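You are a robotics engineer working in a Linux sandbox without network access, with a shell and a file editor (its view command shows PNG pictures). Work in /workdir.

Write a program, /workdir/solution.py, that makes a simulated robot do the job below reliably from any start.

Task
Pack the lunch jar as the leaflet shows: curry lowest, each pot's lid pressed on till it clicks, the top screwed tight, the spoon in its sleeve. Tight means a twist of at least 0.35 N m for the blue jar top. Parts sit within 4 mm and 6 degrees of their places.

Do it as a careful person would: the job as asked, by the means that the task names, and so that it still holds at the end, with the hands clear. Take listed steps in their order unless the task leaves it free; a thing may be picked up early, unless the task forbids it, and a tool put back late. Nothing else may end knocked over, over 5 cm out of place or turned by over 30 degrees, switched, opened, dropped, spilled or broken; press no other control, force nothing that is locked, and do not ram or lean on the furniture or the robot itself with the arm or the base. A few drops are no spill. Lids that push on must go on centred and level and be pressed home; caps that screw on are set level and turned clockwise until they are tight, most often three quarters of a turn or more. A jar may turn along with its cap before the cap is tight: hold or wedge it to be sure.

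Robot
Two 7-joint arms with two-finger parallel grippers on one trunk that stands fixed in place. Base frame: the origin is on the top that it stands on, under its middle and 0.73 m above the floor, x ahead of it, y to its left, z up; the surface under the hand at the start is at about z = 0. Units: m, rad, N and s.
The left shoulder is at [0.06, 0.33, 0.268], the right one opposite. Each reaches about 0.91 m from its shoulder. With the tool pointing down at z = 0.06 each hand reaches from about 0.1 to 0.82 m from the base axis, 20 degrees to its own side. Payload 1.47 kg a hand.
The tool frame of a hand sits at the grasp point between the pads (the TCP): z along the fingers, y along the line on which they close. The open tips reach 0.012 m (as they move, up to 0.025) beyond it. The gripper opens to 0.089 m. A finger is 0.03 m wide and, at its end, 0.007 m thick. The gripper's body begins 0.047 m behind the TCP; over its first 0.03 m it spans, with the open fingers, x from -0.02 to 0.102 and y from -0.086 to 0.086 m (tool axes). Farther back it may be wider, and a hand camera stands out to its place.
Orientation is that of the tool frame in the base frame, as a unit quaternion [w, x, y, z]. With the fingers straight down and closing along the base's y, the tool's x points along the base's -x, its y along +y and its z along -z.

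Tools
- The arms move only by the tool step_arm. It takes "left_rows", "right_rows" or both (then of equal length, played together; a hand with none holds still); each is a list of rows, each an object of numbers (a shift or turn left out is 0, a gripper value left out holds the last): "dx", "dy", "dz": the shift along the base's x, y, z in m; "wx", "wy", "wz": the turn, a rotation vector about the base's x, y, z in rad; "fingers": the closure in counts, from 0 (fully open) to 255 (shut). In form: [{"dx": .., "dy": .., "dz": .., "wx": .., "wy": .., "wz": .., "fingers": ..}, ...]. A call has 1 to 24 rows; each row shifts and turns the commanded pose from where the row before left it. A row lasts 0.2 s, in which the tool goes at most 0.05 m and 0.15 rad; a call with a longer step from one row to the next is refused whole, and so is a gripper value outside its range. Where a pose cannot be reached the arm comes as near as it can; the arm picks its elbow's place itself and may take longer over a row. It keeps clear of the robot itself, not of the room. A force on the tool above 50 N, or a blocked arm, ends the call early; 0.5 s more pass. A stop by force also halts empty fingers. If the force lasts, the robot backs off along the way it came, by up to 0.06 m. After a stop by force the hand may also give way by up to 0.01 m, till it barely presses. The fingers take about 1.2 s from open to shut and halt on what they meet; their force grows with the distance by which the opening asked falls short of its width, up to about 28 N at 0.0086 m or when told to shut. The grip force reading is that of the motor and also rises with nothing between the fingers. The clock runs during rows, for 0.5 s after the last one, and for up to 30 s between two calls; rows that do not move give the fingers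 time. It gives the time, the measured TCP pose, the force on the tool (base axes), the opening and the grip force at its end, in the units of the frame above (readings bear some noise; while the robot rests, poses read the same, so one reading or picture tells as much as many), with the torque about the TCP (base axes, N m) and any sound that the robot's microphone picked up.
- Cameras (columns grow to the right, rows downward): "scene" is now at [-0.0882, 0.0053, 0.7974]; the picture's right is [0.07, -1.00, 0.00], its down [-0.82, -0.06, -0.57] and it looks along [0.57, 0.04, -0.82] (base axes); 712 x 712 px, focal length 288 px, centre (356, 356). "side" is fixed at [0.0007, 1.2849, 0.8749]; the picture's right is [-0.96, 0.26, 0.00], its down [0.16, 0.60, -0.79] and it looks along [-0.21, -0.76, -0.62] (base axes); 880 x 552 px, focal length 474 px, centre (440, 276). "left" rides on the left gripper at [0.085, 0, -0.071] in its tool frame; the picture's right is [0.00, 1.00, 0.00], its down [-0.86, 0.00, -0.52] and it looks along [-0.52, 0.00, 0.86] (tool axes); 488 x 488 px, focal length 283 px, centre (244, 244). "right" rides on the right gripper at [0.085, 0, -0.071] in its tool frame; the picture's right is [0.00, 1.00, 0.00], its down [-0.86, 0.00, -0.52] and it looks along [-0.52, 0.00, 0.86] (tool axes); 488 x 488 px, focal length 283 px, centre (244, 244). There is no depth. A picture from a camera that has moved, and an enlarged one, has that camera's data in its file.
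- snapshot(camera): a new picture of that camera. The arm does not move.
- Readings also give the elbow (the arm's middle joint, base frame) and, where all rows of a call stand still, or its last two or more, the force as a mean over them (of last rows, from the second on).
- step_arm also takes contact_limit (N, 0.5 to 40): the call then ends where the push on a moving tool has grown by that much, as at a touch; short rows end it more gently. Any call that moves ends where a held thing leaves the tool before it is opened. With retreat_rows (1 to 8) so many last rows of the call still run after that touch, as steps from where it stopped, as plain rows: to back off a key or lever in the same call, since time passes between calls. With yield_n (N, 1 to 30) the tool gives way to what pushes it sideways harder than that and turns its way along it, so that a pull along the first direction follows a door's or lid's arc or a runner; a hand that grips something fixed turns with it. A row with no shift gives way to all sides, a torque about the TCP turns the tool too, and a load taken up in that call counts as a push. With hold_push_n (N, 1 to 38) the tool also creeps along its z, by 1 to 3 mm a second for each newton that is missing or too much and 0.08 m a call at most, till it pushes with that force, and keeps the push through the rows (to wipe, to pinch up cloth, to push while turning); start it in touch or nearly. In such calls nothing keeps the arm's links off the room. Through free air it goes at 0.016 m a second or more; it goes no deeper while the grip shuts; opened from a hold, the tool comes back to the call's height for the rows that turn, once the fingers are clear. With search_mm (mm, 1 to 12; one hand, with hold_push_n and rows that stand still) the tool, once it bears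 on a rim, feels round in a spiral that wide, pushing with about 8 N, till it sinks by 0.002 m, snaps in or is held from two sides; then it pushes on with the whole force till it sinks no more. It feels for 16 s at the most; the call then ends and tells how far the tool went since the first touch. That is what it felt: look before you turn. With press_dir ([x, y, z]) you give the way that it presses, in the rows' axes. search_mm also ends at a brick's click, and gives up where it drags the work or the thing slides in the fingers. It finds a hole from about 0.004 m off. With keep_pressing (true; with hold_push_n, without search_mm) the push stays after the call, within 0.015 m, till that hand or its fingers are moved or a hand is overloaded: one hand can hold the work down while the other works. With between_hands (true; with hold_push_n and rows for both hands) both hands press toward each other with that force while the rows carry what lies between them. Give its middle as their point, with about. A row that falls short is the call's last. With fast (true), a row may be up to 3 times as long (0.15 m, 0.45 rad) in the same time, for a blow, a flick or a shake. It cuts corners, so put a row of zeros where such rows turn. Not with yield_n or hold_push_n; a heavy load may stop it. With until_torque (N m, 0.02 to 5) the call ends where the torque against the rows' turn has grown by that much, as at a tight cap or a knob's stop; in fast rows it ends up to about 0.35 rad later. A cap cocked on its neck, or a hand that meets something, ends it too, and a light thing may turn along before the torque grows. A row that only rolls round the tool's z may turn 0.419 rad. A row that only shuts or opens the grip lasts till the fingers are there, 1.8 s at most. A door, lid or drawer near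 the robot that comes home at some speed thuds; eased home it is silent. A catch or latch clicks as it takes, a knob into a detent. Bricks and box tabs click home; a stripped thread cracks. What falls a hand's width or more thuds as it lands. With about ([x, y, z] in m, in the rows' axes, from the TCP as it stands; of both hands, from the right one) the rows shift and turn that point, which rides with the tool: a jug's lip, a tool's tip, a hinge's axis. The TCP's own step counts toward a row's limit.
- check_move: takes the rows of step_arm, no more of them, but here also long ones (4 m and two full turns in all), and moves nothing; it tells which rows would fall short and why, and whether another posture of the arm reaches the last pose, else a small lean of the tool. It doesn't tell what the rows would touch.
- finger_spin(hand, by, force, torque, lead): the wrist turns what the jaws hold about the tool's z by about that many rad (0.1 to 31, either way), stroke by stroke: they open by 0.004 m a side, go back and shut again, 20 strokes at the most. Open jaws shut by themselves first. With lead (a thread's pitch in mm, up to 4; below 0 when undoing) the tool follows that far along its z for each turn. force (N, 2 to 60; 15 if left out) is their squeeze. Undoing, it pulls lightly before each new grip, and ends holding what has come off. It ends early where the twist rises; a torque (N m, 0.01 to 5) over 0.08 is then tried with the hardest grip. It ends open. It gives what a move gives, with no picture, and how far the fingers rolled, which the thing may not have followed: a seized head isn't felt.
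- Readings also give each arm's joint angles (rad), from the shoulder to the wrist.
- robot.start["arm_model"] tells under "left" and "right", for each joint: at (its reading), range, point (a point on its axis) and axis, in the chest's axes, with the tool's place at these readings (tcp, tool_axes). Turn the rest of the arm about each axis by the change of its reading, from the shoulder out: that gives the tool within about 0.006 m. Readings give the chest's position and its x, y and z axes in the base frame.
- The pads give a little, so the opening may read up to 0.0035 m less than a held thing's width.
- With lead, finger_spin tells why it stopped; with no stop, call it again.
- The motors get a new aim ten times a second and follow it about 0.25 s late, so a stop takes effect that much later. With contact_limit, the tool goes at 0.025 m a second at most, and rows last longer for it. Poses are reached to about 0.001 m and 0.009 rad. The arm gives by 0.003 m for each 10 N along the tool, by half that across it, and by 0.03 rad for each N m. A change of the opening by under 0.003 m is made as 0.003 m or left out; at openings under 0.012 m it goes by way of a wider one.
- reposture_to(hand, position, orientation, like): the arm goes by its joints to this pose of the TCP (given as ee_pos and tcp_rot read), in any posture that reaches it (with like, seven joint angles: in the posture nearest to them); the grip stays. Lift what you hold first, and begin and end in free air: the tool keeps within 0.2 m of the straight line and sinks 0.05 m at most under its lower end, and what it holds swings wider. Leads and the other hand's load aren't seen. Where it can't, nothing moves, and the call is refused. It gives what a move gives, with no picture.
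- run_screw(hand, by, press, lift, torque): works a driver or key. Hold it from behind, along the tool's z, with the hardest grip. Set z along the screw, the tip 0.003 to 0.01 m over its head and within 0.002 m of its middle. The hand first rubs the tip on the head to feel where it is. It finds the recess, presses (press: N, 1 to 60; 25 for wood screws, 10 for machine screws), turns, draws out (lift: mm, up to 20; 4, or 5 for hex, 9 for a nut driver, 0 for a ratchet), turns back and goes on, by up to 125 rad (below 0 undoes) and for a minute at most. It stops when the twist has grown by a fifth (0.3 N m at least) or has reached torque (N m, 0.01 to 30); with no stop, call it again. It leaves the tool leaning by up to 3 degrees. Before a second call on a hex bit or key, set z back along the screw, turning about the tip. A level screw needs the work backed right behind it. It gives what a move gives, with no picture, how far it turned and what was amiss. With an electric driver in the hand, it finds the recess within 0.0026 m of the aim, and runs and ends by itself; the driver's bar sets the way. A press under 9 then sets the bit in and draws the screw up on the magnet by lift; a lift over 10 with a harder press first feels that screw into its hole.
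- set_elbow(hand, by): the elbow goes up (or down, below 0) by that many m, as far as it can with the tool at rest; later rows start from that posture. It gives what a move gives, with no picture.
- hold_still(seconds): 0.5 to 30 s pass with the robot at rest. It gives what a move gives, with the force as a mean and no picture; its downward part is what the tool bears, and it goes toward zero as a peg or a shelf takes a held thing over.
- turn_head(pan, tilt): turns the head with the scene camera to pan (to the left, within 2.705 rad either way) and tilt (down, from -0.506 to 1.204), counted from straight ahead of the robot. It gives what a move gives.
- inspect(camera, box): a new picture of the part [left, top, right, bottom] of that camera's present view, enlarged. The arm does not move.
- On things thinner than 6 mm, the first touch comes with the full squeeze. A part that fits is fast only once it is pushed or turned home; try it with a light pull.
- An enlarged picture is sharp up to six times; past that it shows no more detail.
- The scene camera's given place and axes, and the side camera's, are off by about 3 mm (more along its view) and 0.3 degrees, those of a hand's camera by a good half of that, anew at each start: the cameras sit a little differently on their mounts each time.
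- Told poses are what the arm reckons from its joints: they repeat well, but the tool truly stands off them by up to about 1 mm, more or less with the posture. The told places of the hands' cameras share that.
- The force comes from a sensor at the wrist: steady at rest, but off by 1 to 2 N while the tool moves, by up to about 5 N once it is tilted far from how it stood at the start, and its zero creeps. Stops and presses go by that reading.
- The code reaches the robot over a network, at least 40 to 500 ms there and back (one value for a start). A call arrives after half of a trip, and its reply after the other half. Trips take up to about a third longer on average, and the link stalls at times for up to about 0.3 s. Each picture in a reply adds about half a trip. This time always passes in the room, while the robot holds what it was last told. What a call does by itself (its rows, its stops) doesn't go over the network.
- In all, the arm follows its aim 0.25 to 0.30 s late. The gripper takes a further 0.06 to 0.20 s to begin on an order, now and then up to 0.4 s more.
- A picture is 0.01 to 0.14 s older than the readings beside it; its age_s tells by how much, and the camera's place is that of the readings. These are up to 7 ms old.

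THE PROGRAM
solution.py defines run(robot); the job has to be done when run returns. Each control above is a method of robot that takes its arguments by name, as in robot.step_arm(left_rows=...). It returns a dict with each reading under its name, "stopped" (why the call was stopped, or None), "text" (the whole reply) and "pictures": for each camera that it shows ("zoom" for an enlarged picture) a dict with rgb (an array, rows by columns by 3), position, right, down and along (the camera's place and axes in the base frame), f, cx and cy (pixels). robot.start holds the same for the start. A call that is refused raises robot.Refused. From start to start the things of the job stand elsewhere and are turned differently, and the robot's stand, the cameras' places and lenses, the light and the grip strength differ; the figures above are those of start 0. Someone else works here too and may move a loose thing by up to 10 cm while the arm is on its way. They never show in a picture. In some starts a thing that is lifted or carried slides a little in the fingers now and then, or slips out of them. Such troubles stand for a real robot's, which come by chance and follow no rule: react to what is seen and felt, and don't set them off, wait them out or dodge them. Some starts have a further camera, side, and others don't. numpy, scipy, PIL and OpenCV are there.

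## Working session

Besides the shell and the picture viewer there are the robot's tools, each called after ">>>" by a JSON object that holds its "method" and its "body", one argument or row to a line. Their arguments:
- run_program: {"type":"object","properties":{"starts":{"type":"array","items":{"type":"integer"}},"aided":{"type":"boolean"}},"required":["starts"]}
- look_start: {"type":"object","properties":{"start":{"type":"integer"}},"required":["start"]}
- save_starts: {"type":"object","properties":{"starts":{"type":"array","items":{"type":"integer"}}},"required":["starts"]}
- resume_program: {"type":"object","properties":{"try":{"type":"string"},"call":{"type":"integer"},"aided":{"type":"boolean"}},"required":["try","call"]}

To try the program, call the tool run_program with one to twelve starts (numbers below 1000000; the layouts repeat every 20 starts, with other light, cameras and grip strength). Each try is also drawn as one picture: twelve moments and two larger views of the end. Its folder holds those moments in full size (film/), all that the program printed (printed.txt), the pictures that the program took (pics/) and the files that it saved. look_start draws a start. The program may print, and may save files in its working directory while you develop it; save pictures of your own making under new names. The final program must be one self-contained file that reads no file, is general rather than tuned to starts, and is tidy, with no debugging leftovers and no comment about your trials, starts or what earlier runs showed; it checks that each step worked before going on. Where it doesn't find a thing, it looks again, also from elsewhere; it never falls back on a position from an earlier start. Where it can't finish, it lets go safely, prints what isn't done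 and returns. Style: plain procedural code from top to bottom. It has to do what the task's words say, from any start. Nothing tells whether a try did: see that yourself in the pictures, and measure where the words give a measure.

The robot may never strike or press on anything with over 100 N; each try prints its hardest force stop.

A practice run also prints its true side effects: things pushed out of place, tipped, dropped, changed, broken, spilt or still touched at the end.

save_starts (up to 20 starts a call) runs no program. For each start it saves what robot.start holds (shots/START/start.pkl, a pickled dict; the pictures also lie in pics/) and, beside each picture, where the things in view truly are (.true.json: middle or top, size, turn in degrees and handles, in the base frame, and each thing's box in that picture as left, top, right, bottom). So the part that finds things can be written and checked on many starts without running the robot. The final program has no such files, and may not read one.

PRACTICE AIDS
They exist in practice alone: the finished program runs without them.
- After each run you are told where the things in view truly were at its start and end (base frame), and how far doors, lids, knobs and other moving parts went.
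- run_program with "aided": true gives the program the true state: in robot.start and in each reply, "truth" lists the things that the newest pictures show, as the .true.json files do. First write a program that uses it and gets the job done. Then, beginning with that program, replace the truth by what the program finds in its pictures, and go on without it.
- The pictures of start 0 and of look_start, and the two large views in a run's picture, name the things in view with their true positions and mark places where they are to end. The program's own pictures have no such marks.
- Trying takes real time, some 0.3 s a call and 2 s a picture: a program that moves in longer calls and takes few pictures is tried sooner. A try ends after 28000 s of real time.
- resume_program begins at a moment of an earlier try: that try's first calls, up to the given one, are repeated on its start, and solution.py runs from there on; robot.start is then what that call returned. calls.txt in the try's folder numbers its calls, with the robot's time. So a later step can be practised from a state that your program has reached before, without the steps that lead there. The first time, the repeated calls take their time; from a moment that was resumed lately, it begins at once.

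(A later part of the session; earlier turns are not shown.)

```bash
cd /workdir && cat src/d_see.py src/e_look.py
```

```text
# ---------------------------------------------------------------- shapes
# An edge is a row of four vectors: a point, the edge's direction, the side that it shows
# from (zero: any) and the colour on its left less that on its right.

def ring(radius, z, facing, colour, count=48):
    """Edges round a circle, the inside on their left; facing 1 shows from outside, -1 from across."""
    out = np.array([heading(a) for a in np.linspace(0, 2 * np.pi, count, endpoint=False)])
    return np.stack([out * radius + UP * z, np.cross(UP, out), out * facing, np.tile(colour, (count, 1))], 1)


def line(first, last, colour, facing=(0, 0, 0), count=12):
    first, last = np.array(first), np.array(last)
    return np.array([[point, last - first, facing, colour] for point in np.linspace(first, last, count)])


def both_sides(edges):
    """Edges together with their mirror image in y."""
    return np.concatenate([edges, edges * [[1, -1, 1], [-1, 1, -1], [1, -1, 1], [1, 1, 1]]])


def round_edges(name):
    """The edges of a thing that look the same however it is turned, from the middle of its foot."""
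    colour, _, kind = name.rpartition(" ")
    hue = HUE[colour or "blue"]
    if kind == "lid":
        rings = [(LID_R, LID_HEIGHT, -1, hue), (LID_R, LID_HEIGHT, 1, BRIGHT), (RECESS_R, LID_HEIGHT, 0, -BRIGHT)]
    elif kind == "pot":
        top = POT_HEIGHT[colour]
        rings = [(POT_R, top, -1, hue), (POT_R, top, 1, BRIGHT), (POT_INNER_R, top, 0, -BRIGHT), (POT_R, 0, 1, hue)]
    elif kind == "top":
        rings = [(TOP_R, TOP_SHOULDER, -1, hue), (TOP_R, 0, 1, hue), (KNOB_R, TOP_DISC, 1, BRIGHT),
                 (KNOB_R, KNOB_SHOULDER, 0, BRIGHT)]
    else:
        rings = [(NECK_R, JAR_HEIGHT, -1, (BRIGHT + hue) / 1.4), (MOUTH_R, JAR_HEIGHT, 0, -BRIGHT),
                 (NECK_R, JAR_SHOULDER, 1, BRIGHT), (JAR_R, 0, 1, hue)]
    return np.concatenate([ring(*each) for each in rings])


def bar_edges():
    return both_sides(line((0.033, BAR_WIDTH / 2, LID_HEIGHT), (-0.033, BAR_WIDTH / 2, LID_HEIGHT), BRIGHT, count=20))


def sleeve_edges():
    """The sleeve's mouth and outer wall, from the middle of the jar's foot, with x toward the sleeve."""
    near, far, half, top = SLOT_R + SLOT_DEPTH / 2, SLOT_R - SLOT_DEPTH / 2, SLOT_WIDTH / 2, SLEEVE_HEIGHT
    side, outward = SLEEVE_WIDTH / 2, (1, 0, 0.2)
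    return both_sides(np.concatenate([
        line((near, 0, top), (near, half, top), -BRIGHT, outward, 5),
        line((near, half, top), (far, half, top), -BRIGHT, outward, 5),
        line((far, half, top), (far, 0, top), -BRIGHT, outward, 5),
        line((SLEEVE_R, side, top), (SLOT_R - 0.004, side, top), ANY, outward, 5),
        line((SLEEVE_R, 0, top), (SLEEVE_R, side, top), ANY, outward, 5),
        line((SLEEVE_R, side, SLEEVE_FOOT), (SLEEVE_R, side, top), ANY, outward, 10),
        line((SLEEVE_R, 0, SLEEVE_FOOT), (SLEEVE_R, side, SLEEVE_FOOT), HUE["blue"], outward, 5)]))


def spoon_edges(lowest=0.0, colour=ANY):
    """The spoon from lowest up, from the middle of the handle's end, with x to the bowl's flat side."""
    front, half, middle = HANDLE_THICKNESS / 2, HANDLE_WIDTH / 2, SPOON_LENGTH - BOWL_LENGTH / 2
    bowl = [[(BOWL_RIM, BOWL_WIDTH / 2 * np.sin(a), middle - BOWL_LENGTH / 2 * np.cos(a)),
             (0, BOWL_WIDTH * np.cos(a), BOWL_LENGTH * np.sin(a)), ANY, colour] for a in np.linspace(0.55, 3.05, 24)]
    handle = line((front, half, lowest), (front, half, SPOON_LENGTH - BOWL_LENGTH), colour, count=16)
    return both_sides(np.concatenate([bowl, handle, line((front, 0, lowest), (front, half, lowest), colour, count=6)]))


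def standing_spoon_edges():
    """The spoon together with the front of its stand."""
    x, y, z = STAND_SIZE * [0.5, 0.5, 1]
    stand = [line((x, 0, z), (x, y, z), ANY, count=8), line((x, y, z), (-x, y, z), ANY, count=8),
             line((x, y, 0), (x, y, z), ANY, count=6), line((x, 0, 0), (x, y, 0), ANY, count=6)]
    return np.concatenate([spoon_edges(z, HUE["pale"]), both_sides(np.concatenate(stand))])


def board_edges():
    x, y = np.array(BOARD_SIZE) / 2
    corners = [(x, -y, BOARD_TOP), (x, y, BOARD_TOP), (-x, y, BOARD_TOP), (-x, -y, BOARD_TOP)]
    return np.concatenate([line(corners[k - 1], corners[k], HUE["wood"], count=30) for k in range(4)])


# ---------------------------------------------------------------- pictures

def project(view, points):
    offset = points - view["position"]
    depth = np.maximum(offset @ view["along"], 1e-3)
    return np.stack([view["cx"] + view["f"] * (offset @ view["right"]) / depth,
                     view["cy"] + view["f"] * (offset @ view["down"]) / depth], -1)


def sample(image, pixels):
    """An image's values at rows of pixel places; zero outside it."""
    return cv2.remap(image, (pixels - 0.5).astype(np.float32), None, cv2.INTER_LINEAR)


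def prepare(picture, blur=0.8):
    """A picture with its colour gradients, evened out in contrast, and a plane that marks what is in view."""
    view = {key: np.array(picture[key], float) for key in ("position", "right", "down", "along", "f", "cx", "cy")}
    view["rgb"] = np.asarray(picture["rgb"])[..., :3].astype(np.float32)
    level = np.log(cv2.GaussianBlur(view["rgb"], (0, 0), blur) + 25)
    du, dv = cv2.Sobel(level, cv2.CV_32F, 1, 0) / 8, cv2.Sobel(level, cv2.CV_32F, 0, 1) / 8
    energy = cv2.GaussianBlur((du * du + dv * dv).sum(2), (0, 0), 3 * blur) + (0.03 / blur) ** 2
    view["du"], view["dv"] = du / np.sqrt(energy)[..., None], dv / np.sqrt(energy)[..., None]
    view["seen"] = np.ones_like(energy)
    return view


def hide(view, points):
    """Mark what lies behind the hull of some points as out of view."""
    hull = cv2.convexHull(project(view, points).astype(np.int32))
    cv2.fillConvexPoly(view["seen"], hull, 0)
    cv2.polylines(view["seen"], [hull], True, 0, 7)


def edge_score(views, edges, positions, axes):
    """How well a shape's edges lie on those of the pictures, for each of many poses."""
    points, tangents, facing = (edges[:, k] @ np.swapaxes(axes, -1, -2) for k in range(3))
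    points = points + positions[:, None]
    found, counted = 0.0, 0.1 * len(edges)
    for view in views:
        pixels = project(view, points)
        way = project(view, points + 1e-4 * tangents) - pixels
        way /= np.linalg.norm(way, axis=-1, keepdims=True) + 1e-12
        du, dv = sample(view["du"], pixels), sample(view["dv"], pixels)
        across, along = du * way[..., 1:] - dv * way[..., :1], du * way[..., :1] + dv * way[..., 1:]
        strength = (0.5 * np.linalg.norm(across, axis=-1) + 0.5 * (across * edges[:, 3]).sum(-1)
                    - 0.5 * np.linalg.norm(along, axis=-1))
        weight = sample(view["seen"], pixels) * (((view["position"] - points) * facing).sum(-1) >= 0)
        found, counted = found + (weight * strength).sum(1), counted + weight.sum(1)
    return found / counted


def search(views, edges, pose, moves, count):
    """The best pose on a grid of up to count steps of each move (a shift and a turn, six numbers)."""
    steps = np.stack(np.meshgrid(*[np.arange(-count, count + 1)] * len(moves)), -1).reshape(-1, len(moves))
    changes = steps @ np.array(moves)
    positions, axes = pose["position"] + changes[:, :3], turn(changes[:, 3:]) @ pose["axes"]
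    scores = edge_score(views, edges, positions, axes) - 1e-6 * np.abs(steps).sum(1)
    best = int(np.argmax(scores))
    return {"position": positions[best], "axes": axes[best], "score": float(scores[best])}


def refine(views, edges, pose, moves):
    """Climb to the nearest best pose in ever smaller steps."""
    for scale in (1, 0.5, 0.25, 0.1):
        for _ in range(12):
            before, pose = pose, search(views, edges, pose, scale * np.array(moves), 1)
            if np.array_equal(before["position"], pose["position"]) and np.allclose(before["axes"], pose["axes"]):
                break
    return pose


def best_of(poses):
    return max(poses, key=lambda pose: pose["score"])


def colour_mask(view, colour):
    hue, saturation, value = np.moveaxis(cv2.cvtColor(view["rgb"] / 255, cv2.COLOR_RGB2HSV), -1, 0)
    middle, spread, least, most = COLOUR_RANGE[colour]
    inside = (np.abs((hue - middle + 180) % 360 - 180) < spread) & (saturation > least) & (saturation <= most)
    return (inside & (value > 0.08)).astype(np.float32) * view["seen"]


def level_grid(low, high, z, spacing):
    x, y = np.meshgrid(np.arange(low[0], high[0], spacing), np.arange(low[1], high[1], spacing))
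    return np.stack([x, y, np.full_like(x, z)], -1)


def find_board(view):
    """The board as the rectangle round the largest patch of wood on the table."""
    grid = level_grid(*TABLE, BOARD_TOP, 0.003)
    wood = (sample(colour_mask(view, "wood"), project(view, grid)) > 0.5).astype(np.uint8)
    wood = cv2.morphologyEx(wood, cv2.MORPH_OPEN, np.ones((3, 3), np.uint8))
    count, labels, stats, _ = cv2.connectedComponentsWithStats(cv2.dilate(wood, np.ones((7, 7), np.uint8)))
    if count < 2:
        return None
    patch = grid[(labels == 1 + np.argmax(stats[1:, cv2.CC_STAT_AREA])) & (wood > 0)]
    middle, _, degrees = cv2.minAreaRect(patch[:, :2].astype(np.float32))
    pose = {"position": at_height(middle, 0.0), "axes": turn(UP * np.radians((degrees + 45) % 90 - 45))}
    pose = search([view], board_edges(), pose, [0.003 * X, 0.004 * Y, 0.015 * YAW], 9)
    return refine([view], board_edges(), pose, [0.002 * X, 0.002 * Y, 0.01 * YAW])


def find_round(view, name, z, taken):
    """The best place on the table for a round thing with its foot at z, away from the taken places."""
    colour, _, kind = name.rpartition(" ")
    radius, height = {"lid": (0.041, LID_HEIGHT), "pot": (POT_R - 0.002, POT_HEIGHT.get(colour)),
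                      "top": (0.043, TOP_DISC), "jar": (JAR_R, JAR_HEIGHT / 2)}[kind]
    places = level_grid(TABLE[0], (world["board"]["back"], TABLE[1][1]), z, 0.003)
    mask = cv2.blur(colour_mask(view, colour or "blue"), (3, 3))
    match = sum(sample(mask, project(view, places + point)) for point in ring(radius, height, 0, ANY, 16)[:, 0]) / 16
    for place in taken:
        match[np.linalg.norm(places[..., :2] - place[:2], axis=-1) < 0.06] = 0
    likely = np.argsort(-match.ravel())[:np.clip((match > 0.2).sum(), 2500, 25000)]
    places, match = places.reshape(-1, 3)[likely], match.ravel()[likely]
    scores = edge_score([view], round_edges(name), places, np.eye(3)) * np.minimum(1, match / 0.2)
    found = []
    for _ in range(3):
        pose = {"position": places[np.argmax(scores)], "axes": np.eye(3)}
        scores[np.linalg.norm(places - pose["position"], axis=1) < 0.03] = -1
        found.append(fit_round([view], name, pose, 0.003, lean=kind == "lid"))
    return best_of(found)


def fit_round(views, name, guess, reach, lean=False, depth=False):
    """Fit a round thing within reach of a guess; with lean its tilt is free, with depth its distance."""
    edges = round_edges(name)
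    starts = [guess]
    if lean:
        starts += [{**guess, "axes": turn(0.22 * heading(a))} for a in np.arange(6) * np.pi / 3]
    pose = best_of(search(views, edges, start, [0.0015 * X, 0.0015 * Y], round(reach / 0.0015)) for start in starts)
    moves = [0.001 * X, 0.001 * Y]
    if depth:
        sight = pose["position"] - views[0]["position"]
        moves.append(0.002 * np.append(sight / np.linalg.norm(sight), ANY))
    if lean:
        moves += [0.04 * ROLL, 0.04 * PITCH]
    pose = refine(views, edges, pose, moves)
    if name.endswith("lid"):
        spin = np.append(ANY, pose["axes"][:, 2])
        pose = search(views, bar_edges(), pose, [0.03 * spin], 53)
        bar = refine(views, bar_edges(), pose, [0.015 * spin])
        pose = refine(views, np.concatenate([edges, bar_edges()]), bar, moves[:2] + [0.01 * spin])
        pose["score"] = min(pose["score"], 1.35 * bar["score"])
    return pose


# ---------------------------------------------------------------- looking

def enlarged(robot, camera, view, points):
    """A new picture of the part of a camera's view that holds some points."""
    pixels = project(view, points)
    size = view["rgb"].shape[1::-1]
    box = [*np.clip(pixels.min(0) - 8, 0, size), *np.clip(pixels.max(0) + 8, 0, size)]
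    return call(robot, "inspect", camera=camera, box=[int(edge) for edge in box])["pictures"]["zoom"]


def hand_view(hand, picture, blur=0.8):
    """A hand camera's picture, with the camera where it truly sits and the fingers marked."""
    position, axes = tool_pose(hand)
    view = prepare(picture, blur)
    view["position"] = view["position"] - axes @ arms[hand]["lens error"]
    half = opening_of(hand) / 2
    for side in (1, -1):
        for part in (FINGER[:4], FINGER[2:]):
            hide(view, position + np.array([(x * width, side * (half + y), z) for width, y, z in part
                                            for x in (1, -1)]) @ axes.T)
    return view


def look(robot, hand):
    return hand_view(hand, call(robot, "snapshot", camera=hand)["pictures"][hand])


def hide_load(view):
    if held:
        position, axes = tool_pose(held["hand"])
        hide(view, position + load_points() @ axes.T)
    return view


def uppermost(name):
    """What shows of a pot or the jar from above: its lid or top, the pot that sticks out, or itself."""
    covers = ("top", "red lid") if name == "jar" else (name.replace("pot", "lid"),)
    return next((cover for cover in covers if base_of(cover) == name), name)


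def shift_stack(name, shift):
    """Note that a thing has moved, and with it all of the stack that it is part of."""
    for other, thing in world.items():
        if base_of(other) == base_of(name):
            thing["position"] = thing["position"] + shift


def note_place(name, pose):
    """Note where a thing was seen; the stack that it is part of goes along."""
    known = world.setdefault(name, dict(pose))
    shift_stack(name, at_height(pose["position"] - known["position"], 0.0))
    known["position"] = pose["position"]
    if name.endswith("lid"):
        known["axes"] = pose["axes"] if tilt_of(pose["axes"]) > 0.06 else turn(UP * yaw_of(pose["axes"]))


def measure(view, name, reach=0.018, least=0.4):
    """Measure a round thing that should be within reach of where it was last seen."""
    known = world[name]
    pose = fit_round([view], name, {"position": known["position"], "axes": np.eye(3)}, reach,
                     lean=name.endswith("lid"), depth=name.endswith(("lid", "top")))
    dbg("measure", name, fmt(pose), "moved", ((pose["position"] - known["position"]) * 1000).round(1), truth_of(name, pose))  #D
    if pose["score"] < least:
        lost.add(name)
        raise RuntimeError(f"the {name} is not where it was")
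    note_place(name, pose)
    return dict(known)


def measure_load(view):
    """Measure how a held lid or top sits in the fingers.  Gives the view with what that hides marked."""
    position, axes = tool_pose(held["hand"])
    edges = round_edges(held["name"])
    if held["name"].endswith("lid"):
        edges = np.concatenate([edges, bar_edges()])
    x, y, z = (np.append(axis, ANY) for axis in axes.T)
    pitch, roll = np.append(ANY, axes[:, 1]), np.append(ANY, axes[:, 0])
    fits = []
    for tipped in 0.07 * np.arange(-3, 4):
        pose = {"position": position + axes @ held["position"], "axes": turn(tipped * axes[:, 1]) @ axes @ held["axes"]}
        pose = search([view], edges, pose, [0.0012 * x, 0.001 * z], 7)
        fits.append(refine([view], edges, pose, [0.001 * x, 0.001 * y, 0.001 * z, 0.02 * pitch, 0.01 * roll]))
    pose = best_of(fits)
    dbg("load", held["name"], "%.2f" % pose["score"], ((pose["position"] - position) @ axes * 1000).round(1), "tilt", np.degrees((axes.T @ pose["axes"])[:2, 2]).round(1), "w", opening_of(held["hand"]), truth_of(held["name"], pose))  #D
    if pose["score"] < 0.4:
        raise RuntimeError(f"the {held['name']} does not sit right in the fingers")
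    held.update(position=(pose["position"] - position) @ axes, axes=axes.T @ pose["axes"])
    return hide_load(view)


def go_to_lookout(robot, hand, side, yaw):
    """Hold a hand's camera high over one end of the board, or over its middle."""
    place = world["board"]["position"] + [0.0, 0.2 * side, 0.33] - 0.035 * heading(yaw)
    options = [(hand, place + [x, 0.0, 0.0], pointing_down(yaw), 50 * x) for x in (0.0, 0.03, 0.06)]
    travel(robot, choose(options, opening_of(hand), None, None), place[2])


def find_things(view, names, wanted):
    """Note where the wanted ones among some things are, if the picture shows them."""
    taken = [world[name]["position"] for name in names if name not in wanted]
    for name in wanted:
        pose = find_round(view, name, world[name]["position"][2] if name in resting_on else BOARD_TOP, taken)
        dbg("found", name, fmt(pose), truth_of(name, pose))  #D
        if pose["score"] > 0.45:
            note_place(name, pose)
            taken.append(pose["position"])
            lost.discard(name)


def survey(robot):
    """Find the board and each thing or stack on it: with the head camera, then with those of the hands."""
    for hand in HANDS:
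        if hand != held.get("hand"):
            park(robot, hand)
    call(robot, "turn_head", pan=0.0, tilt=1.1)
    whole = prepare(call(robot, "snapshot", camera="scene")["pictures"]["scene"])
    corners = np.array([(x, y, 0.0) for x, _ in TABLE for _, y in TABLE])
    view = hide_load(prepare(enlarged(robot, "scene", whole, corners), 1.0))
    view["position"] = view["position"] - head_error
    if "board" not in world:
        board = find_board(view)
        if board is None or board["score"] < 0.3:
            raise RuntimeError("the board is not to be seen")
        world["board"] = {**board, "back": board["position"][0] + BOARD_SIZE[0] / 2 + 0.03}
        world["spoon"] = {"position": board["position"] + board["axes"] @ STAND_ON_BOARD,
                          "axes": board["axes"] @ turn(-UP * np.pi / 2)}
    showing = [uppermost(name) for name in ROUND_THINGS if name not in resting_on and not is_held(name)]
    names = [name for name in ROUND_THINGS if name in showing]
    find_things(view, names, names)
    for side, yaw in ((1, 0.0), (-1, 0.0), (0, 0.0), (1, 2.5), (-1, -2.5)):
        if lost.intersection(names):
            hand = held.get("hand") or ("left" if side > 0 else "right")
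            go_to_lookout(robot, hand, side, yaw)
            find_things(hide_load(look(robot, hand)), names, [name for name in names if name in lost])
    if lost.intersection(names):
        raise RuntimeError("not to be seen: " + ", ".join(lost.intersection(names)))


def plan_over_jar(hands, yaws):
    """A plan for a hand's camera to look down on the jar from one of some sides, each with its cost."""
    over = world["jar"]["position"] + UP * (JAR_HEIGHT + 0.1)
    options = [(hand, over, pointing_down(yaw), cost) for hand in hands for yaw, cost in yaws]
    return choose(options, VIEW_OPENING, None, None)


def look_at_jar(robot, yaw):
    """A view of the jar from above, from about the side given by yaw."""
    goal = plan_over_jar(HANDS, [(yaw + off, 10 * abs(off)) for off in (0.0, -0.3, 0.3)])
    travel(robot, goal, goal["position"][2])
    set_fingers(robot, goal["hand"], VIEW_OPENING)
    return look(robot, goal["hand"])


def calibrate(robot, hand):
    """Find how a hand's camera sits on its mount: the jar must be at one place in views from all sides.

    That place also tells how far off the head camera saw everything.
    """
    goal = plan_over_jar([hand], [(yaw, 0) for yaw in YAWS])
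    set_fingers(robot, hand, VIEW_OPENING)
    views = []
    for roll in (-2.1, 0.0, 2.1):
        travel(robot, rolled(goal, roll), goal["position"][2])
        views.append({**look(robot, hand), "tool": tool_pose(hand)[1]})
    poses = [fit_round([view], "jar", world["jar"], 0.024, depth=True) for view in views]
    terms = np.vstack([np.hstack([np.eye(3)[:, :2], view["tool"]]) for view in views])
    places = np.concatenate([pose["position"] - UP * BOARD_TOP for pose in poses])
    solved = np.linalg.lstsq(terms, places, rcond=None)[0]
    dbg("calibrate", hand, (solved * 1000).round(1), "res %.2f" % (1000 * np.abs(terms @ solved - places).max()))  #D
    if min(pose["score"] for pose in poses) < 0.5 or np.abs(terms @ solved - places).max() > 0.0015:
        lost.add("jar")
        raise RuntimeError("the jar is not where it was")
    if not any(arm["calibrated"] for arm in arms.values()):
        head_error[:2] = world["jar"]["position"][:2] - solved[:2]
        for thing in world.values():
            thing["position"] = thing["position"] - head_error
    arms[hand].update({"lens error": solved[2:], "calibrated": True})
    note_place("jar", {"position": at_height(solved, BOARD_TOP)})
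    views = [{**view, "position": view["position"] - view["tool"] @ solved[2:]} for view in views]
    world["jar"]["axes"] = search(views, sleeve_edges(), world["jar"], [0.015 * YAW], 210)["axes"]
    dbg("sleeve", fmt(search(views, sleeve_edges(), world["jar"], [0.015 * YAW], 0)), truth_of("jar", world["jar"]))  #D


def find_sleeve(robot):
    """Measure which way the jar's sleeve points: from where it last showed, then from other sides."""
    jar, fits = world["jar"], []
    for turned in (0.0, 1.05, -1.05, 2.1, -2.1, 3.15):
        view = look_at_jar(robot, yaw_of(jar["axes"]) + turned)
        pose = search([view], sleeve_edges(), jar, [0.015 * YAW], 210)
        outward = np.append(pose["axes"][:, 0], ANY)
        fits.append(refine([view], sleeve_edges(), pose, [0.0005 * outward, 0.005 * YAW]))
        dbg("sleeve", fmt(fits[-1]), truth_of("jar", fits[-1]))  #D
        if fits[-1]["score"] > 0.45:
            break
    if best_of(fits)["score"] < 0.3:
        lost.add("top")
        raise RuntimeError("the jar's sleeve is not to be seen")
    jar["axes"] = best_of(fits)["axes"]


def in_sleeve(height):
    """A point on the sleeve's axis, at a height over the jar's foot."""
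    return world["jar"]["position"] + world["jar"]["axes"] @ [SLOT_R, 0, height]


def spoon_is_sheathed(robot):
    view = look_at_jar(robot, yaw_of(world["jar"]["axes"]))
    edges = spoon_edges(SLEEVE_HEIGHT - SLEEVE_FLOOR, BRIGHT)
    pose = {"position": in_sleeve(SLEEVE_FLOOR), "axes": world["jar"]["axes"]}
    pose = search([view], edges, pose, [0.001 * X, 0.001 * Y], 6)
    pose = refine([view], edges, pose, [0.001 * X, 0.001 * Y, 0.01 * ROLL, 0.01 * PITCH])
    dbg("sheathed", fmt(pose), truth_of("spoon", pose))  #D
    return pose["score"] > 0.4
```

```bash
cd /workdir && cat src/f_act.py src/g_run.py src/z_debug.py build.sh
```

```text
# ---------------------------------------------------------------- handling

def weight_on(robot, hand):
    """The downward pull on a hand at rest, from the sensor's own zero."""
    return -call(robot, "hold_still", seconds=0.5)[hand + "_mean force"][2]


def lift_by(robot, hand, height):
    rise_to(robot, hand, tool_pose(hand)[0][2] + height)


def facing(down, toward):
    """Tool axes with the fingers along one direction and the camera's side nearest to another."""
    x = toward - down * (toward @ down)
    x /= np.linalg.norm(x)
    return np.column_stack([x, np.cross(down, x), down])


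def lid_grip(lid, axes, depth):
    """Where the TCP goes for the fingertips to be a depth into a lid's recess."""
    lean = np.abs(lid["axes"][:, 2] @ axes)
    tips = lid["position"] + lid["axes"][:, 2] * (LID_HEIGHT - depth + 0.015 * lean[0] + 0.017 * lean[1])
    return tips - axes[:, 2] * TIP_REACH


def lid_options(name, depth, leans):
    """Tool poses astride a lid's bar: square to the lid or, at a cost, leaning clear of what stands near it."""
    lid = world[name]
    normal, bar = lid["axes"][:, 2], lid["axes"][:, 0]
    leaning = [turn(heading(yaw_of(lid["axes"]) + k * np.pi / 4) * lean) @ normal for lean in leans for k in range(8)]
    options = []
    for upright in [normal] + leaning:
        for sense in (1, -1):
            axes = facing(-upright, sense * bar)
            lean = np.abs(normal @ axes)
            options += [(hand, lid_grip(lid, axes, depth), axes, 25 * lean[0] + 40 * lean[1]) for hand in HANDS]
    return options


def hover_over_lid(robot, name, depth, leans, purpose):
    """Hold open fingers over a lid's bar and measure the lid.  Gives the hand."""
    for _ in range(3):
        goal = choose(lid_options(name, depth, leans), LID_OPENING, name, purpose)
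        hand, before = goal["hand"], world[name]["axes"]
        travel(robot, goal, goal["position"][2] + 0.09)
        set_fingers(robot, hand, LID_OPENING)
        axes = measure(look(robot, hand), name)["axes"]
        if abs(axes[:, 0] @ before[:, 0]) > 0.97 and axes[:, 2] @ before[:, 2] > 0.99:
            return hand
    raise RuntimeError(f"the {name} keeps changing")


def straddle_bar(robot, hand, name, depth):
    """Bring hovering fingers down on both sides of a lid's bar, with one more look on the way."""
    axes = tool_pose(hand)[1]
    for height in (0.035, 0.0):
        bar = world[name]["axes"][:, 0]
        axes = facing(axes[:, 2], bar * np.sign(bar @ axes[:, 0]))
        position = lid_grip(world[name], axes, depth)
        if height:
            go_to(robot, hand, position - axes[:, 2] * height, axes, touch=6)
            measure(look(robot, hand), name, 0.004)
    move_to(robot, hand, position, axes, touch=3, pace=0.003)
    if np.linalg.norm(tool_pose(hand)[0] - position) > 0.004:
        raise RuntimeError(f"the fingers met something at the {name}")


def grip(robot, hand, name, width):
    """Shut the fingers on a thing and note how it sits in them."""
    set_fingers(robot, hand, 0.0)
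    if abs(opening_of(hand) - width) > 0.004:
        set_fingers(robot, hand, min(FULL_OPENING, max(width, opening_of(hand)) + 0.01))
        raise RuntimeError(f"the fingers did not close on the {name}")
    position, axes = tool_pose(hand)
    held.update(hand=hand, name=name, width=opening_of(hand),
                position=(world[name]["position"] - position) @ axes, axes=axes.T @ world[name]["axes"])


def release(robot, opening):
    """Open the fingers and note where what they held now stands."""
    hand, name = held["hand"], held["name"]
    position, axes = tool_pose(hand)
    shift_stack(name, position + axes @ held["position"] - world[name]["position"])
    world[name]["axes"] = axes @ held["axes"]
    held.clear()
    set_fingers(robot, hand, opening)


def holding_pose(position, yaw):
    """The tool pose that puts the load level at a place."""
    axes = turn(UP * yaw) @ held["axes"].T
    return position - axes @ held["position"], axes


def plan_placing(target, position, yaws, purpose):
    """The plan that sets the load at a place, turned by one of the yaws (each with its cost), and that yaw."""
    options = [(held["hand"], *holding_pose(position, yaw), cost) for yaw, cost in yaws]
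    goal = choose(options, held["width"] + 0.016, target, purpose)
    return goal, yaw_of(goal["axes"] @ held["axes"])


def bring_over(robot, target, seat, entry, yaws):
    """Hold a round load level just over a round target.

    Seat and entry are the heights of the load's foot over the target's foot when it is home and when it
    first comes level with the target's rim.  Gives the yaw that the load is held at.
    """
    hand, cover = held["hand"], uppermost(target)
    goal, yaw = plan_placing(target, world[target]["position"] + UP * seat, yaws, f"to place the {held['name']}")
    travel(robot, goal, goal["position"][2] + entry - seat + 0.045, back=0.05)
    measure(measure_load(look(robot, hand)), cover)
    position, axes = holding_pose(world[target]["position"] + UP * (entry + 0.012), yaw)
    go_to(robot, hand, at_height(position, tool_pose(hand)[0][2]), axes)
    for _ in range(4):
        go_to(robot, hand, position, axes, touch=6)
        view = measure_load(look(robot, hand))
        if cover != target:
            hide(view, world[cover]["position"] + outline(cover)[:16])
        measure(view, target, 0.0 if cover == target else 0.003, least=0.22)
        position, axes = holding_pose(world[target]["position"] + UP * (entry + 0.012), yaw)
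        if apart(position, tool_pose(hand)[0]) < 0.002 and axes[:, 2] @ tool_pose(hand)[1][:, 2] > np.cos(0.03):
            return yaw
    raise RuntimeError(f"the {held['name']} does not stay put in the fingers")


def over_seat(position, yaw):
    """How far the load's foot is over a place."""
    return tool_pose(held["hand"])[0][2] - holding_pose(position, yaw)[0][2]


def feel_way_in(robot, push, spiral):
    """Feel round on a rim with the load till it sinks in."""
    step(robot, held["hand"], [{}] * 4, hold_push_n=push, search_mm=spiral)
    dbg("felt", readings["text"].split("first touch")[-1].split("\n")[0][:40])  #D


def lower_load(robot, position, yaw, touch, pace):
    """Lower the load toward a place till it touches.  Gives how far its foot is still over that place."""
    move_to(robot, held["hand"], *holding_pose(position, yaw), touch, pace)
    return over_seat(position, yaw)


# ---------------------------------------------------------------- the steps of the job

def take_lid(robot, colour):
    """Lift a lid by its bar; the weight tells whether its pot comes with it."""
    lid, pot = colour + " lid", colour + " pot"
    depth, leans = (0.0075, (0.09, 0.18)) if lid in fastened else (0.009, (0.09, 0.18, 0.27, 0.36))
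    hand = hover_over_lid(robot, lid, depth, leans, f"to lift the {pot if lid in fastened else lid}")
    straddle_bar(robot, hand, lid, depth)
    empty = weight_on(robot, hand)
    grip(robot, hand, lid, BAR_WIDTH)
    go_to(robot, hand, tool_pose(hand)[0] + UP * 0.03)
    weight = weight_on(robot, hand) - empty
    dbg("weight", round(weight, 2))  #D
    if weight > 1.1:
        resting_on[lid] = pot
        fastened.add(lid)
    else:
        resting_on.pop(lid, None)
        fastened.discard(lid)
    measure_load(look(robot, hand))


def set_lid(robot, colour):
    """Take a lid by its bar and let it settle into its pot."""
    lid, pot = colour + " lid", colour + " pot"
    if not held:
        take_lid(robot, colour)
    if lid in fastened:
        return
    hand = held["hand"]
    yaw = bring_over(robot, pot, lid_seat(colour), POT_HEIGHT[colour], [(yaw, 0) for yaw in YAWS])
    seat = world[pot]["position"] + UP * lid_seat(colour)
    sounds.clear()
    lower_load(robot, seat - UP * 0.003, yaw, 2, 0.0015)
    dbg("lid short", round(over_seat(seat, yaw), 4))  #D
    if 0.004 < over_seat(seat, yaw) < 0.013:
        feel_way_in(robot, 3, 3)
    if not -0.002 < over_seat(seat, yaw) < 0.004:
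        raise RuntimeError(f"the {lid} did not go into its pot")
    release(robot, LID_OPENING)
    world[pot]["position"] = at_height(world[lid]["position"], BOARD_TOP)
    resting_on[lid] = pot
    lift_by(robot, hand, 0.04)


def press_lid(robot, colour):
    """Press a level lid home with both fingertips till it clicks; if it does not, take it up again."""
    lid = colour + " lid"
    hand = hover_over_lid(robot, lid, RECESS_DEPTH, (), f"to press the {lid}")
    if tilt_of(world[lid]["axes"]) < 0.07 and world[lid]["position"][2] < BOARD_TOP + lid_seat(colour) + 0.005:
        straddle_bar(robot, hand, lid, RECESS_DEPTH)
        for force in (20, 28):
            step(robot, hand, [{}] * 8, hold_push_n=force, yield_n=1)
            if "snap" in " ".join(sounds):
                fastened.add(lid)
                break
        lift_by(robot, hand, 0.04)
    if lid not in fastened:
        take_lid(robot, colour)
    if lid not in fastened:
        raise RuntimeError(f"the {lid} did not click")


def stow_pot(robot, colour):
    """Carry a closed pot by its lid's bar and stand it in the jar, the bar in line with the sleeve."""
    lid, pot = colour + " lid", colour + " pot"
    if not held:
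        take_lid(robot, colour)
    if lid not in fastened:
        raise RuntimeError(f"the {lid} came off its pot")
    hand, sleeve = held["hand"], yaw_of(world["jar"]["axes"])
    seat = JAR_FLOOR + sum(POT_HEIGHT[each] + FLANGE for each in ORDER[:ORDER.index(colour)]) + lid_seat(colour)
    yaws = [(sleeve, 0), (sleeve + np.pi, 0)] + [(yaw, 12) for yaw in YAWS]
    yaw = bring_over(robot, "jar", seat, JAR_HEIGHT + lid_seat(colour), yaws)
    home = world["jar"]["position"] + UP * seat
    lowest = home + UP * max(-0.002, BOARD_TOP + JAR_HEIGHT - DEEPEST_IN_JAR - holding_pose(home, yaw)[0][2])
    if lower_load(robot, lowest + UP * 0.009, yaw, 4, 0.004) > 0.003:
        raise RuntimeError(f"the {pot} caught in the jar")
    short = lower_load(robot, lowest, yaw, 2, 0.001)
    dbg("pot short", round(short, 4), tool_pose(hand)[0])  #D
    release(robot, 0.019)
    shift_stack(lid, UP * (home[2] - world[lid]["position"][2]))
    resting_on[pot] = "jar"
    rise_to(robot, hand, BOARD_TOP + JAR_HEIGHT + 0.07)


def reach_top(robot, purpose, roll=None):
    """Bring open fingers down round the top's knob, looking twice on the way.  Gives the hand."""
    reach = UP * (TOP_DISC + TIP_REACH)
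    options = [(hand, world["top"]["position"] + reach, pointing_down(yaw), 0) for hand in HANDS for yaw in YAWS]
    goal = choose(options, KNOB_OPENING, "top", purpose)
    goal = goal if roll is None else rolled(goal, roll * SIDE[goal["hand"]])
    hand = goal["hand"]
    travel(robot, goal, goal["position"][2] + 0.09)
    set_fingers(robot, hand, KNOB_OPENING)
    position = measure(look(robot, hand), "top")["position"] + reach
    go_to(robot, hand, position + UP * 0.035, goal["axes"], touch=6)
    position = measure(look(robot, hand), "top", 0.004)["position"] + reach
    move_to(robot, hand, position, goal["axes"], touch=4, pace=0.004)
    if np.linalg.norm(tool_pose(hand)[0] - position) > 0.004:
        raise RuntimeError("the fingers met something at the top")
    return hand


def set_top(robot):
    """Take the top by its knob and stand it level on the jar's neck."""
    if not held:
        hand = reach_top(robot, "to lift the top")
        grip(robot, hand, "top", 2 * KNOB_R)
        go_to(robot, hand, tool_pose(hand)[0] + UP * 0.03)
        measure_load(look(robot, hand))
    hand, stack = held["hand"], JAR_FLOOR + sum(POT_HEIGHT.values()) + 3 * FLANGE
    yaw = bring_over(robot, "jar", TOP_START, stack, [(yaw, 0) for yaw in YAWS])
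    home = world["jar"]["position"] + UP * TOP_START
    if lower_load(robot, home + UP * 0.008, yaw, 4, 0.004) > 0.003:
        raise RuntimeError("the top caught on the pots")
    lower_load(robot, home - UP * 0.003, yaw, 2.5, 0.001)
    dbg("top short", round(over_seat(home, yaw), 4), tool_pose(hand)[0])  #D
    if over_seat(home, yaw) > 0.0028:
        feel_way_in(robot, 3, 3)
        dbg("top short", round(over_seat(home, yaw), 4), tool_pose(hand)[0])  #D
    if over_seat(home, yaw) > 0.0028:
        raise RuntimeError("the top caught on the jar's rim")
    release(robot, KNOB_OPENING)
    world["top"] = {"position": home, "axes": np.eye(3)}
    resting_on["top"] = "jar"
    lift_by(robot, hand, 0.04)


def clamp_knob(robot, hand):
    set_fingers(robot, hand, 0.0)
    if abs(opening_of(hand) - 2 * KNOB_R) > 0.004:
        set_fingers(robot, hand, KNOB_OPENING)
        raise RuntimeError("the fingers did not close on the top's knob")


def run_top_down(robot, hand):
    """Turn the top clockwise, stroke by stroke, till it meets its seat."""
    middle, axes = tool_pose(hand)
    for _ in range(6):
        clamp_knob(robot, hand)
        stopped = step(robot, hand, [{"wz": -0.15}] * 24, hold_push_n=6, until_torque=0.2)["stopped"]
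        turned = (yaw_of(axes) - yaw_of(tool_pose(hand)[1]) + 0.3) % (2 * np.pi) - 0.3
        dbg("stroke", tool_pose(hand)[0], readings[hand + "_torque"], readings[hand + "_wrist_force"], round(np.degrees(turned)), np.round(readings[hand + "_joint angles"], 2))  #D
        sunk = UP * THREAD_PITCH * turned / (2 * np.pi)
        if stopped and (world["top"]["position"] - sunk)[2] > BOARD_TOP + TOP_SEAT + 0.004:
            step(robot, hand, [{"wz": (turned + 0.5) / 24}] * 24, hold_push_n=3)
            set_fingers(robot, hand, KNOB_OPENING)
            raise RuntimeError("the top jammed on its thread and was turned back")
        world["top"]["position"], middle = world["top"]["position"] - sunk, middle - sunk
        set_fingers(robot, hand, KNOB_OPENING)
        step(robot, hand, [{"dz": 0.002}] + [{"wz": turned / 12}] * 12)
        go_to(robot, hand, middle, axes)
        if stopped:
            return
    raise RuntimeError("the top's thread does not take")


def screw_top(robot):
    """Run the top down, then tighten it in small steps against the wrist's torque reading.

    A growing push keeps the jar from turning along.
    """
    hand = reach_top(robot, "to turn the top", roll=1.8)
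    run_top_down(robot, hand)
    idle = readings[hand + "_torque"][2]
    clamp_knob(robot, hand)
    for push in np.linspace(12, 30, 14):
        reply = step(robot, hand, [{"wz": -0.03}] * 2 + [{}] * 2, hold_push_n=float(push))
        twist = reply[hand + "_torque"][2] - idle
        dbg("twist", tool_pose(hand)[0], round(twist, 2), readings[hand + "_wrist_force"])  #D
        if twist >= TIGHTENING:
            break
    set_fingers(robot, hand, KNOB_OPENING)
    lift_by(robot, hand, 0.04)
    if twist < TIGHTENING or measure(look(robot, hand), "top", 0.006)["position"][2] > BOARD_TOP + TOP_SEAT + 0.004:
        raise RuntimeError("the top did not get tight on its seat")
    fastened.add("top")


def hover_over_spoon(robot, hands, turns, purpose):
    """Hold open fingers over the upright spoon's bowl, the camera turned from its flat side by one of some angles."""
    spoon = world["spoon"]
    grasp = spoon["position"] + spoon["axes"] @ SPOON_GRIP
    options = [(hand, grasp, spoon["axes"] @ pointing_down(turned), 0) for hand in hands for turned in turns]
    goal = choose(options, LID_OPENING, "spoon", purpose)
    travel(robot, goal, grasp[2] + 0.05)
    return goal


def take_spoon(robot):
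    """Draw the spoon from its stand by the faces of its bowl."""
    hand = hover_over_spoon(robot, HANDS, (0.0, -0.3, 0.3), "to see the spoon")["hand"]
    set_fingers(robot, hand, VIEW_OPENING)
    view = look(robot, hand)
    spoon = search([view], standing_spoon_edges(), world["spoon"], [0.001 * X, 0.001 * Y], 15)
    spoon = refine([view], standing_spoon_edges(), spoon, [0.001 * X, 0.001 * Y])
    dbg("spoon", fmt(spoon), truth_of("spoon", spoon))  #D
    if spoon["score"] < 0.3:
        raise RuntimeError("the spoon is not in its stand")
    world["spoon"] = spoon
    set_fingers(robot, hand, LID_OPENING)
    goal = hover_over_spoon(robot, [hand], (np.pi / 2, -np.pi / 2), "to lift the spoon")
    go_to(robot, hand, goal["position"], goal["axes"], touch=3)
    grip(robot, hand, "spoon", BOWL_DEPTH)
    held["axes"] = np.round(held["axes"])
    held["position"][1] = -(held["axes"] @ SPOON_GRIP)[1]
    go_to(robot, hand, tool_pose(hand)[0] + UP * (STAND_SIZE[2] + 0.01), touch=8)


def hold_over_sleeve(robot, yaw):
    """Hang the spoon's tip over the sleeve and measure the sleeve's mouth."""
    hand = held["hand"]
    go_to(robot, hand, *holding_pose(in_sleeve(SLEEVE_HEIGHT + 0.024), yaw), touch=3)
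    around = world["jar"]["position"] + sleeve_edges()[:, 0] @ world["jar"]["axes"].T
    view = hand_view(hand, enlarged(robot, hand, look(robot, hand), np.vstack([around + 0.02, around - 0.02])), 1.0)
    position, axes = tool_pose(hand)
    hide(view, position + (held["position"] + spoon_edges()[:, 0] @ held["axes"].T) @ axes.T)
    jar = search([view], sleeve_edges(), world["jar"], [0.0005 * X, 0.0005 * Y], 10)
    jar = refine([view], sleeve_edges(), jar, [0.0005 * X, 0.0005 * Y])
    dbg("mouth", fmt(jar), ((jar["position"] - world["jar"]["position"]) @ jar["axes"] * 1000).round(1), truth_of("jar", jar))  #D
    if jar["score"] > 0.35:
        note_place("jar", jar)


def sheathe_spoon(robot):
    """Lower the spoon's handle into the sleeve, the dome of its bowl toward the jar; feel for the slot if need be."""
    if not held:
        find_sleeve(robot)
        take_spoon(robot)
    hand, yaws = held["hand"], [(yaw_of(world["jar"]["axes"]), 0)]
    lowest = TOP_SEAT + TOP_DISC + 0.004 + TIP_REACH - SPOON_GRIP[2]   # the fingertips stay over the top
    goal, yaw = plan_placing("jar", in_sleeve(lowest), yaws, "to place the spoon")
    travel(robot, goal, goal["position"][2] + SLEEVE_HEIGHT - lowest + 0.035)
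    measure(look(robot, hand), "top")
    for aside in (0.0, 0.0, 0.006, -0.006):
        hold_over_sleeve(robot, yaw)
        aim = in_sleeve(SLEEVE_HEIGHT + 0.02) + world["jar"]["axes"][:, 1] * aside
        go_to(robot, hand, *holding_pose(aim, yaw), touch=3)
        if move_by(robot, hand, -UP * 0.028, touch=1.5, pace=0.0012):
            break
        touched = over_seat(aim, yaw)
        dbg("touched", round(touched + 0.02, 4))  #D
        feel_way_in(robot, 2, 4)
        if over_seat(aim, yaw) < touched - 0.005:
            break
        lift_by(robot, hand, 0.012)
    else:
        raise RuntimeError("the spoon does not go into the sleeve")
    move_by(robot, hand, -UP * over_seat(in_sleeve(lowest), yaw), touch=3, pace=0.003)
    release(robot, 0.015)
    lift_by(robot, hand, 0.04)
    if not spoon_is_sheathed(robot):
        raise RuntimeError("the spoon is not in its sleeve")
    resting_on["spoon"] = "jar"


# ---------------------------------------------------------------- the job

def still_to_do():
    """The steps that are left, in their order: each one's words, its function and what that takes."""
    steps = [(f"set up the {hand} hand's camera", calibrate, hand)
             for hand in reversed(HANDS) if not arms[hand]["calibrated"]]
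    for colour in ORDER:
        lid, pot = colour + " lid", colour + " pot"
        if lid not in resting_on:
            steps.append((f"set the {lid} on its pot", set_lid, colour))
        if lid not in fastened:
            steps.append((f"press the {lid} home", press_lid, colour))
        if pot not in resting_on:
            steps.append((f"stand the {pot} in the jar", stow_pot, colour))
    if "top" not in resting_on:
        steps.append(("set the top on the jar", set_top))
    if "top" not in fastened:
        steps.append(("screw the top tight", screw_top))
    if "spoon" not in resting_on:
        steps.append(("put the spoon in its sleeve", sheathe_spoon))
    return steps


def run(robot):
    readings.update(robot.start)
    load_arms(robot.start)
    begin(robot)  #D
    for _ in range(TROUBLES):
        try:
            for hand in HANDS:
                rise_to(robot, hand, 0.2)
            survey(robot)
            while still_to_do():
                _, action, *arguments = still_to_do()[0]
                action(robot, *arguments)
            break
        except RuntimeError as trouble:
            print(f"Trouble: {trouble}"[:120])
            dbg("TROUBLE", trouble)  #D
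    try:
        for hand in HANDS:
            park(robot, hand)
    except RuntimeError as trouble:
        print(f"Trouble: {trouble}")
    for words, *_ in still_to_do():
        print("Not done:", words)


TRUTH = {}
TNAME = {'yellow lid':'yellow pot lid','green lid':'green pot lid','red lid':'red pot lid','yellow pot':'yellow curry pot','green pot':'green rice pot','red pot':'red relish pot','jar':'lunch jar','top':'blue jar top','spoon':'lunch spoon'}
NCALL = [0]
LOG = []
def begin(robot):
    np.set_printoptions(precision=4, suppress=True, linewidth=200)
def dbg(*a):
    line = ' '.join(str(x) for x in ('%d %.0fs' % (NCALL[0], readings.get('time_s', 0)),) + a)
    with open('log.txt', 'a') as f: f.write(line + '\n')
def fmt(p):
    return '%s yaw %.1f tilt %.1f score %.2f%s' % (p['position'].round(4), np.degrees(yaw_of(p['axes'])), np.degrees(tilt_of(p['axes'])), p.get('score', 0), ' bar %.2f' % p['bar'] if 'bar' in p else '')
def truth_of(name, p):
    t = TRUTH.get(TNAME[name])
    if not t: return ''
    half = {'lid': .007, 'top': .0265, 'spoon': .064, 'jar': .052}.get(name.split()[-1]) or POT_HEIGHT[name.split()[0]] / 2
    c = p['position'] + p['axes'][:, 2] * half
    if name == 'jar': c = c + 0.007 * heading(np.radians(t['yaw']))
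    if name == 'spoon': c = c - 0.001 * p['axes'][:, 0]
    return '| err %s true yaw %d tilt %d' % (((c - t['centre']) * 1000).round(1), t['yaw'], t['tilt'])
def trace(control, arguments, reply):
    NCALL[0] += 1
    if reply.get('pictures'):
        TRUTH.clear()
        for t in reply.get('truth') or []:
            if 'size' in t: TRUTH[t['name']] = t
        import pickle
        with open('pics.pkl', 'ab') as f:
            pickle.dump(dict(n=NCALL[0], readings={k: v for k, v in readings.items() if k not in ('pictures', 'arm_model')}, world={k: dict(v) for k, v in world.items()},
                             arms={h: dict(lens=arms[h]['lens error']) for h in HANDS}, held=dict(held), resting_on=dict(resting_on), fastened=set(fastened), lost=set(lost), camera=arguments.get('camera'), pic=list(reply['pictures'].values())[0]), f)
    extra = [l for l in reply['text'].split('\n') if l.startswith(('heard', 'stopped'))]
    if extra:
        h = 'left' if 'left_rows' in arguments or arguments.get('hand') == 'left' else 'right'
        dbg('  ', control, [e[:80] for e in extra], reply[h + '_ee_pos'], reply[h + '_wrist_force'], reply[h + '_gripper_width'])
#!/bin/bash
# build.sh [final]
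cd /workdir
if [ "$1" = final ]; then cat src/[a-g]_*.py | grep -v '#D$' > solution.py; else cat src/[a-g]_*.py src/z_debug.py > solution.py; fi
python -c "import solution" && wc -l solution.py
```

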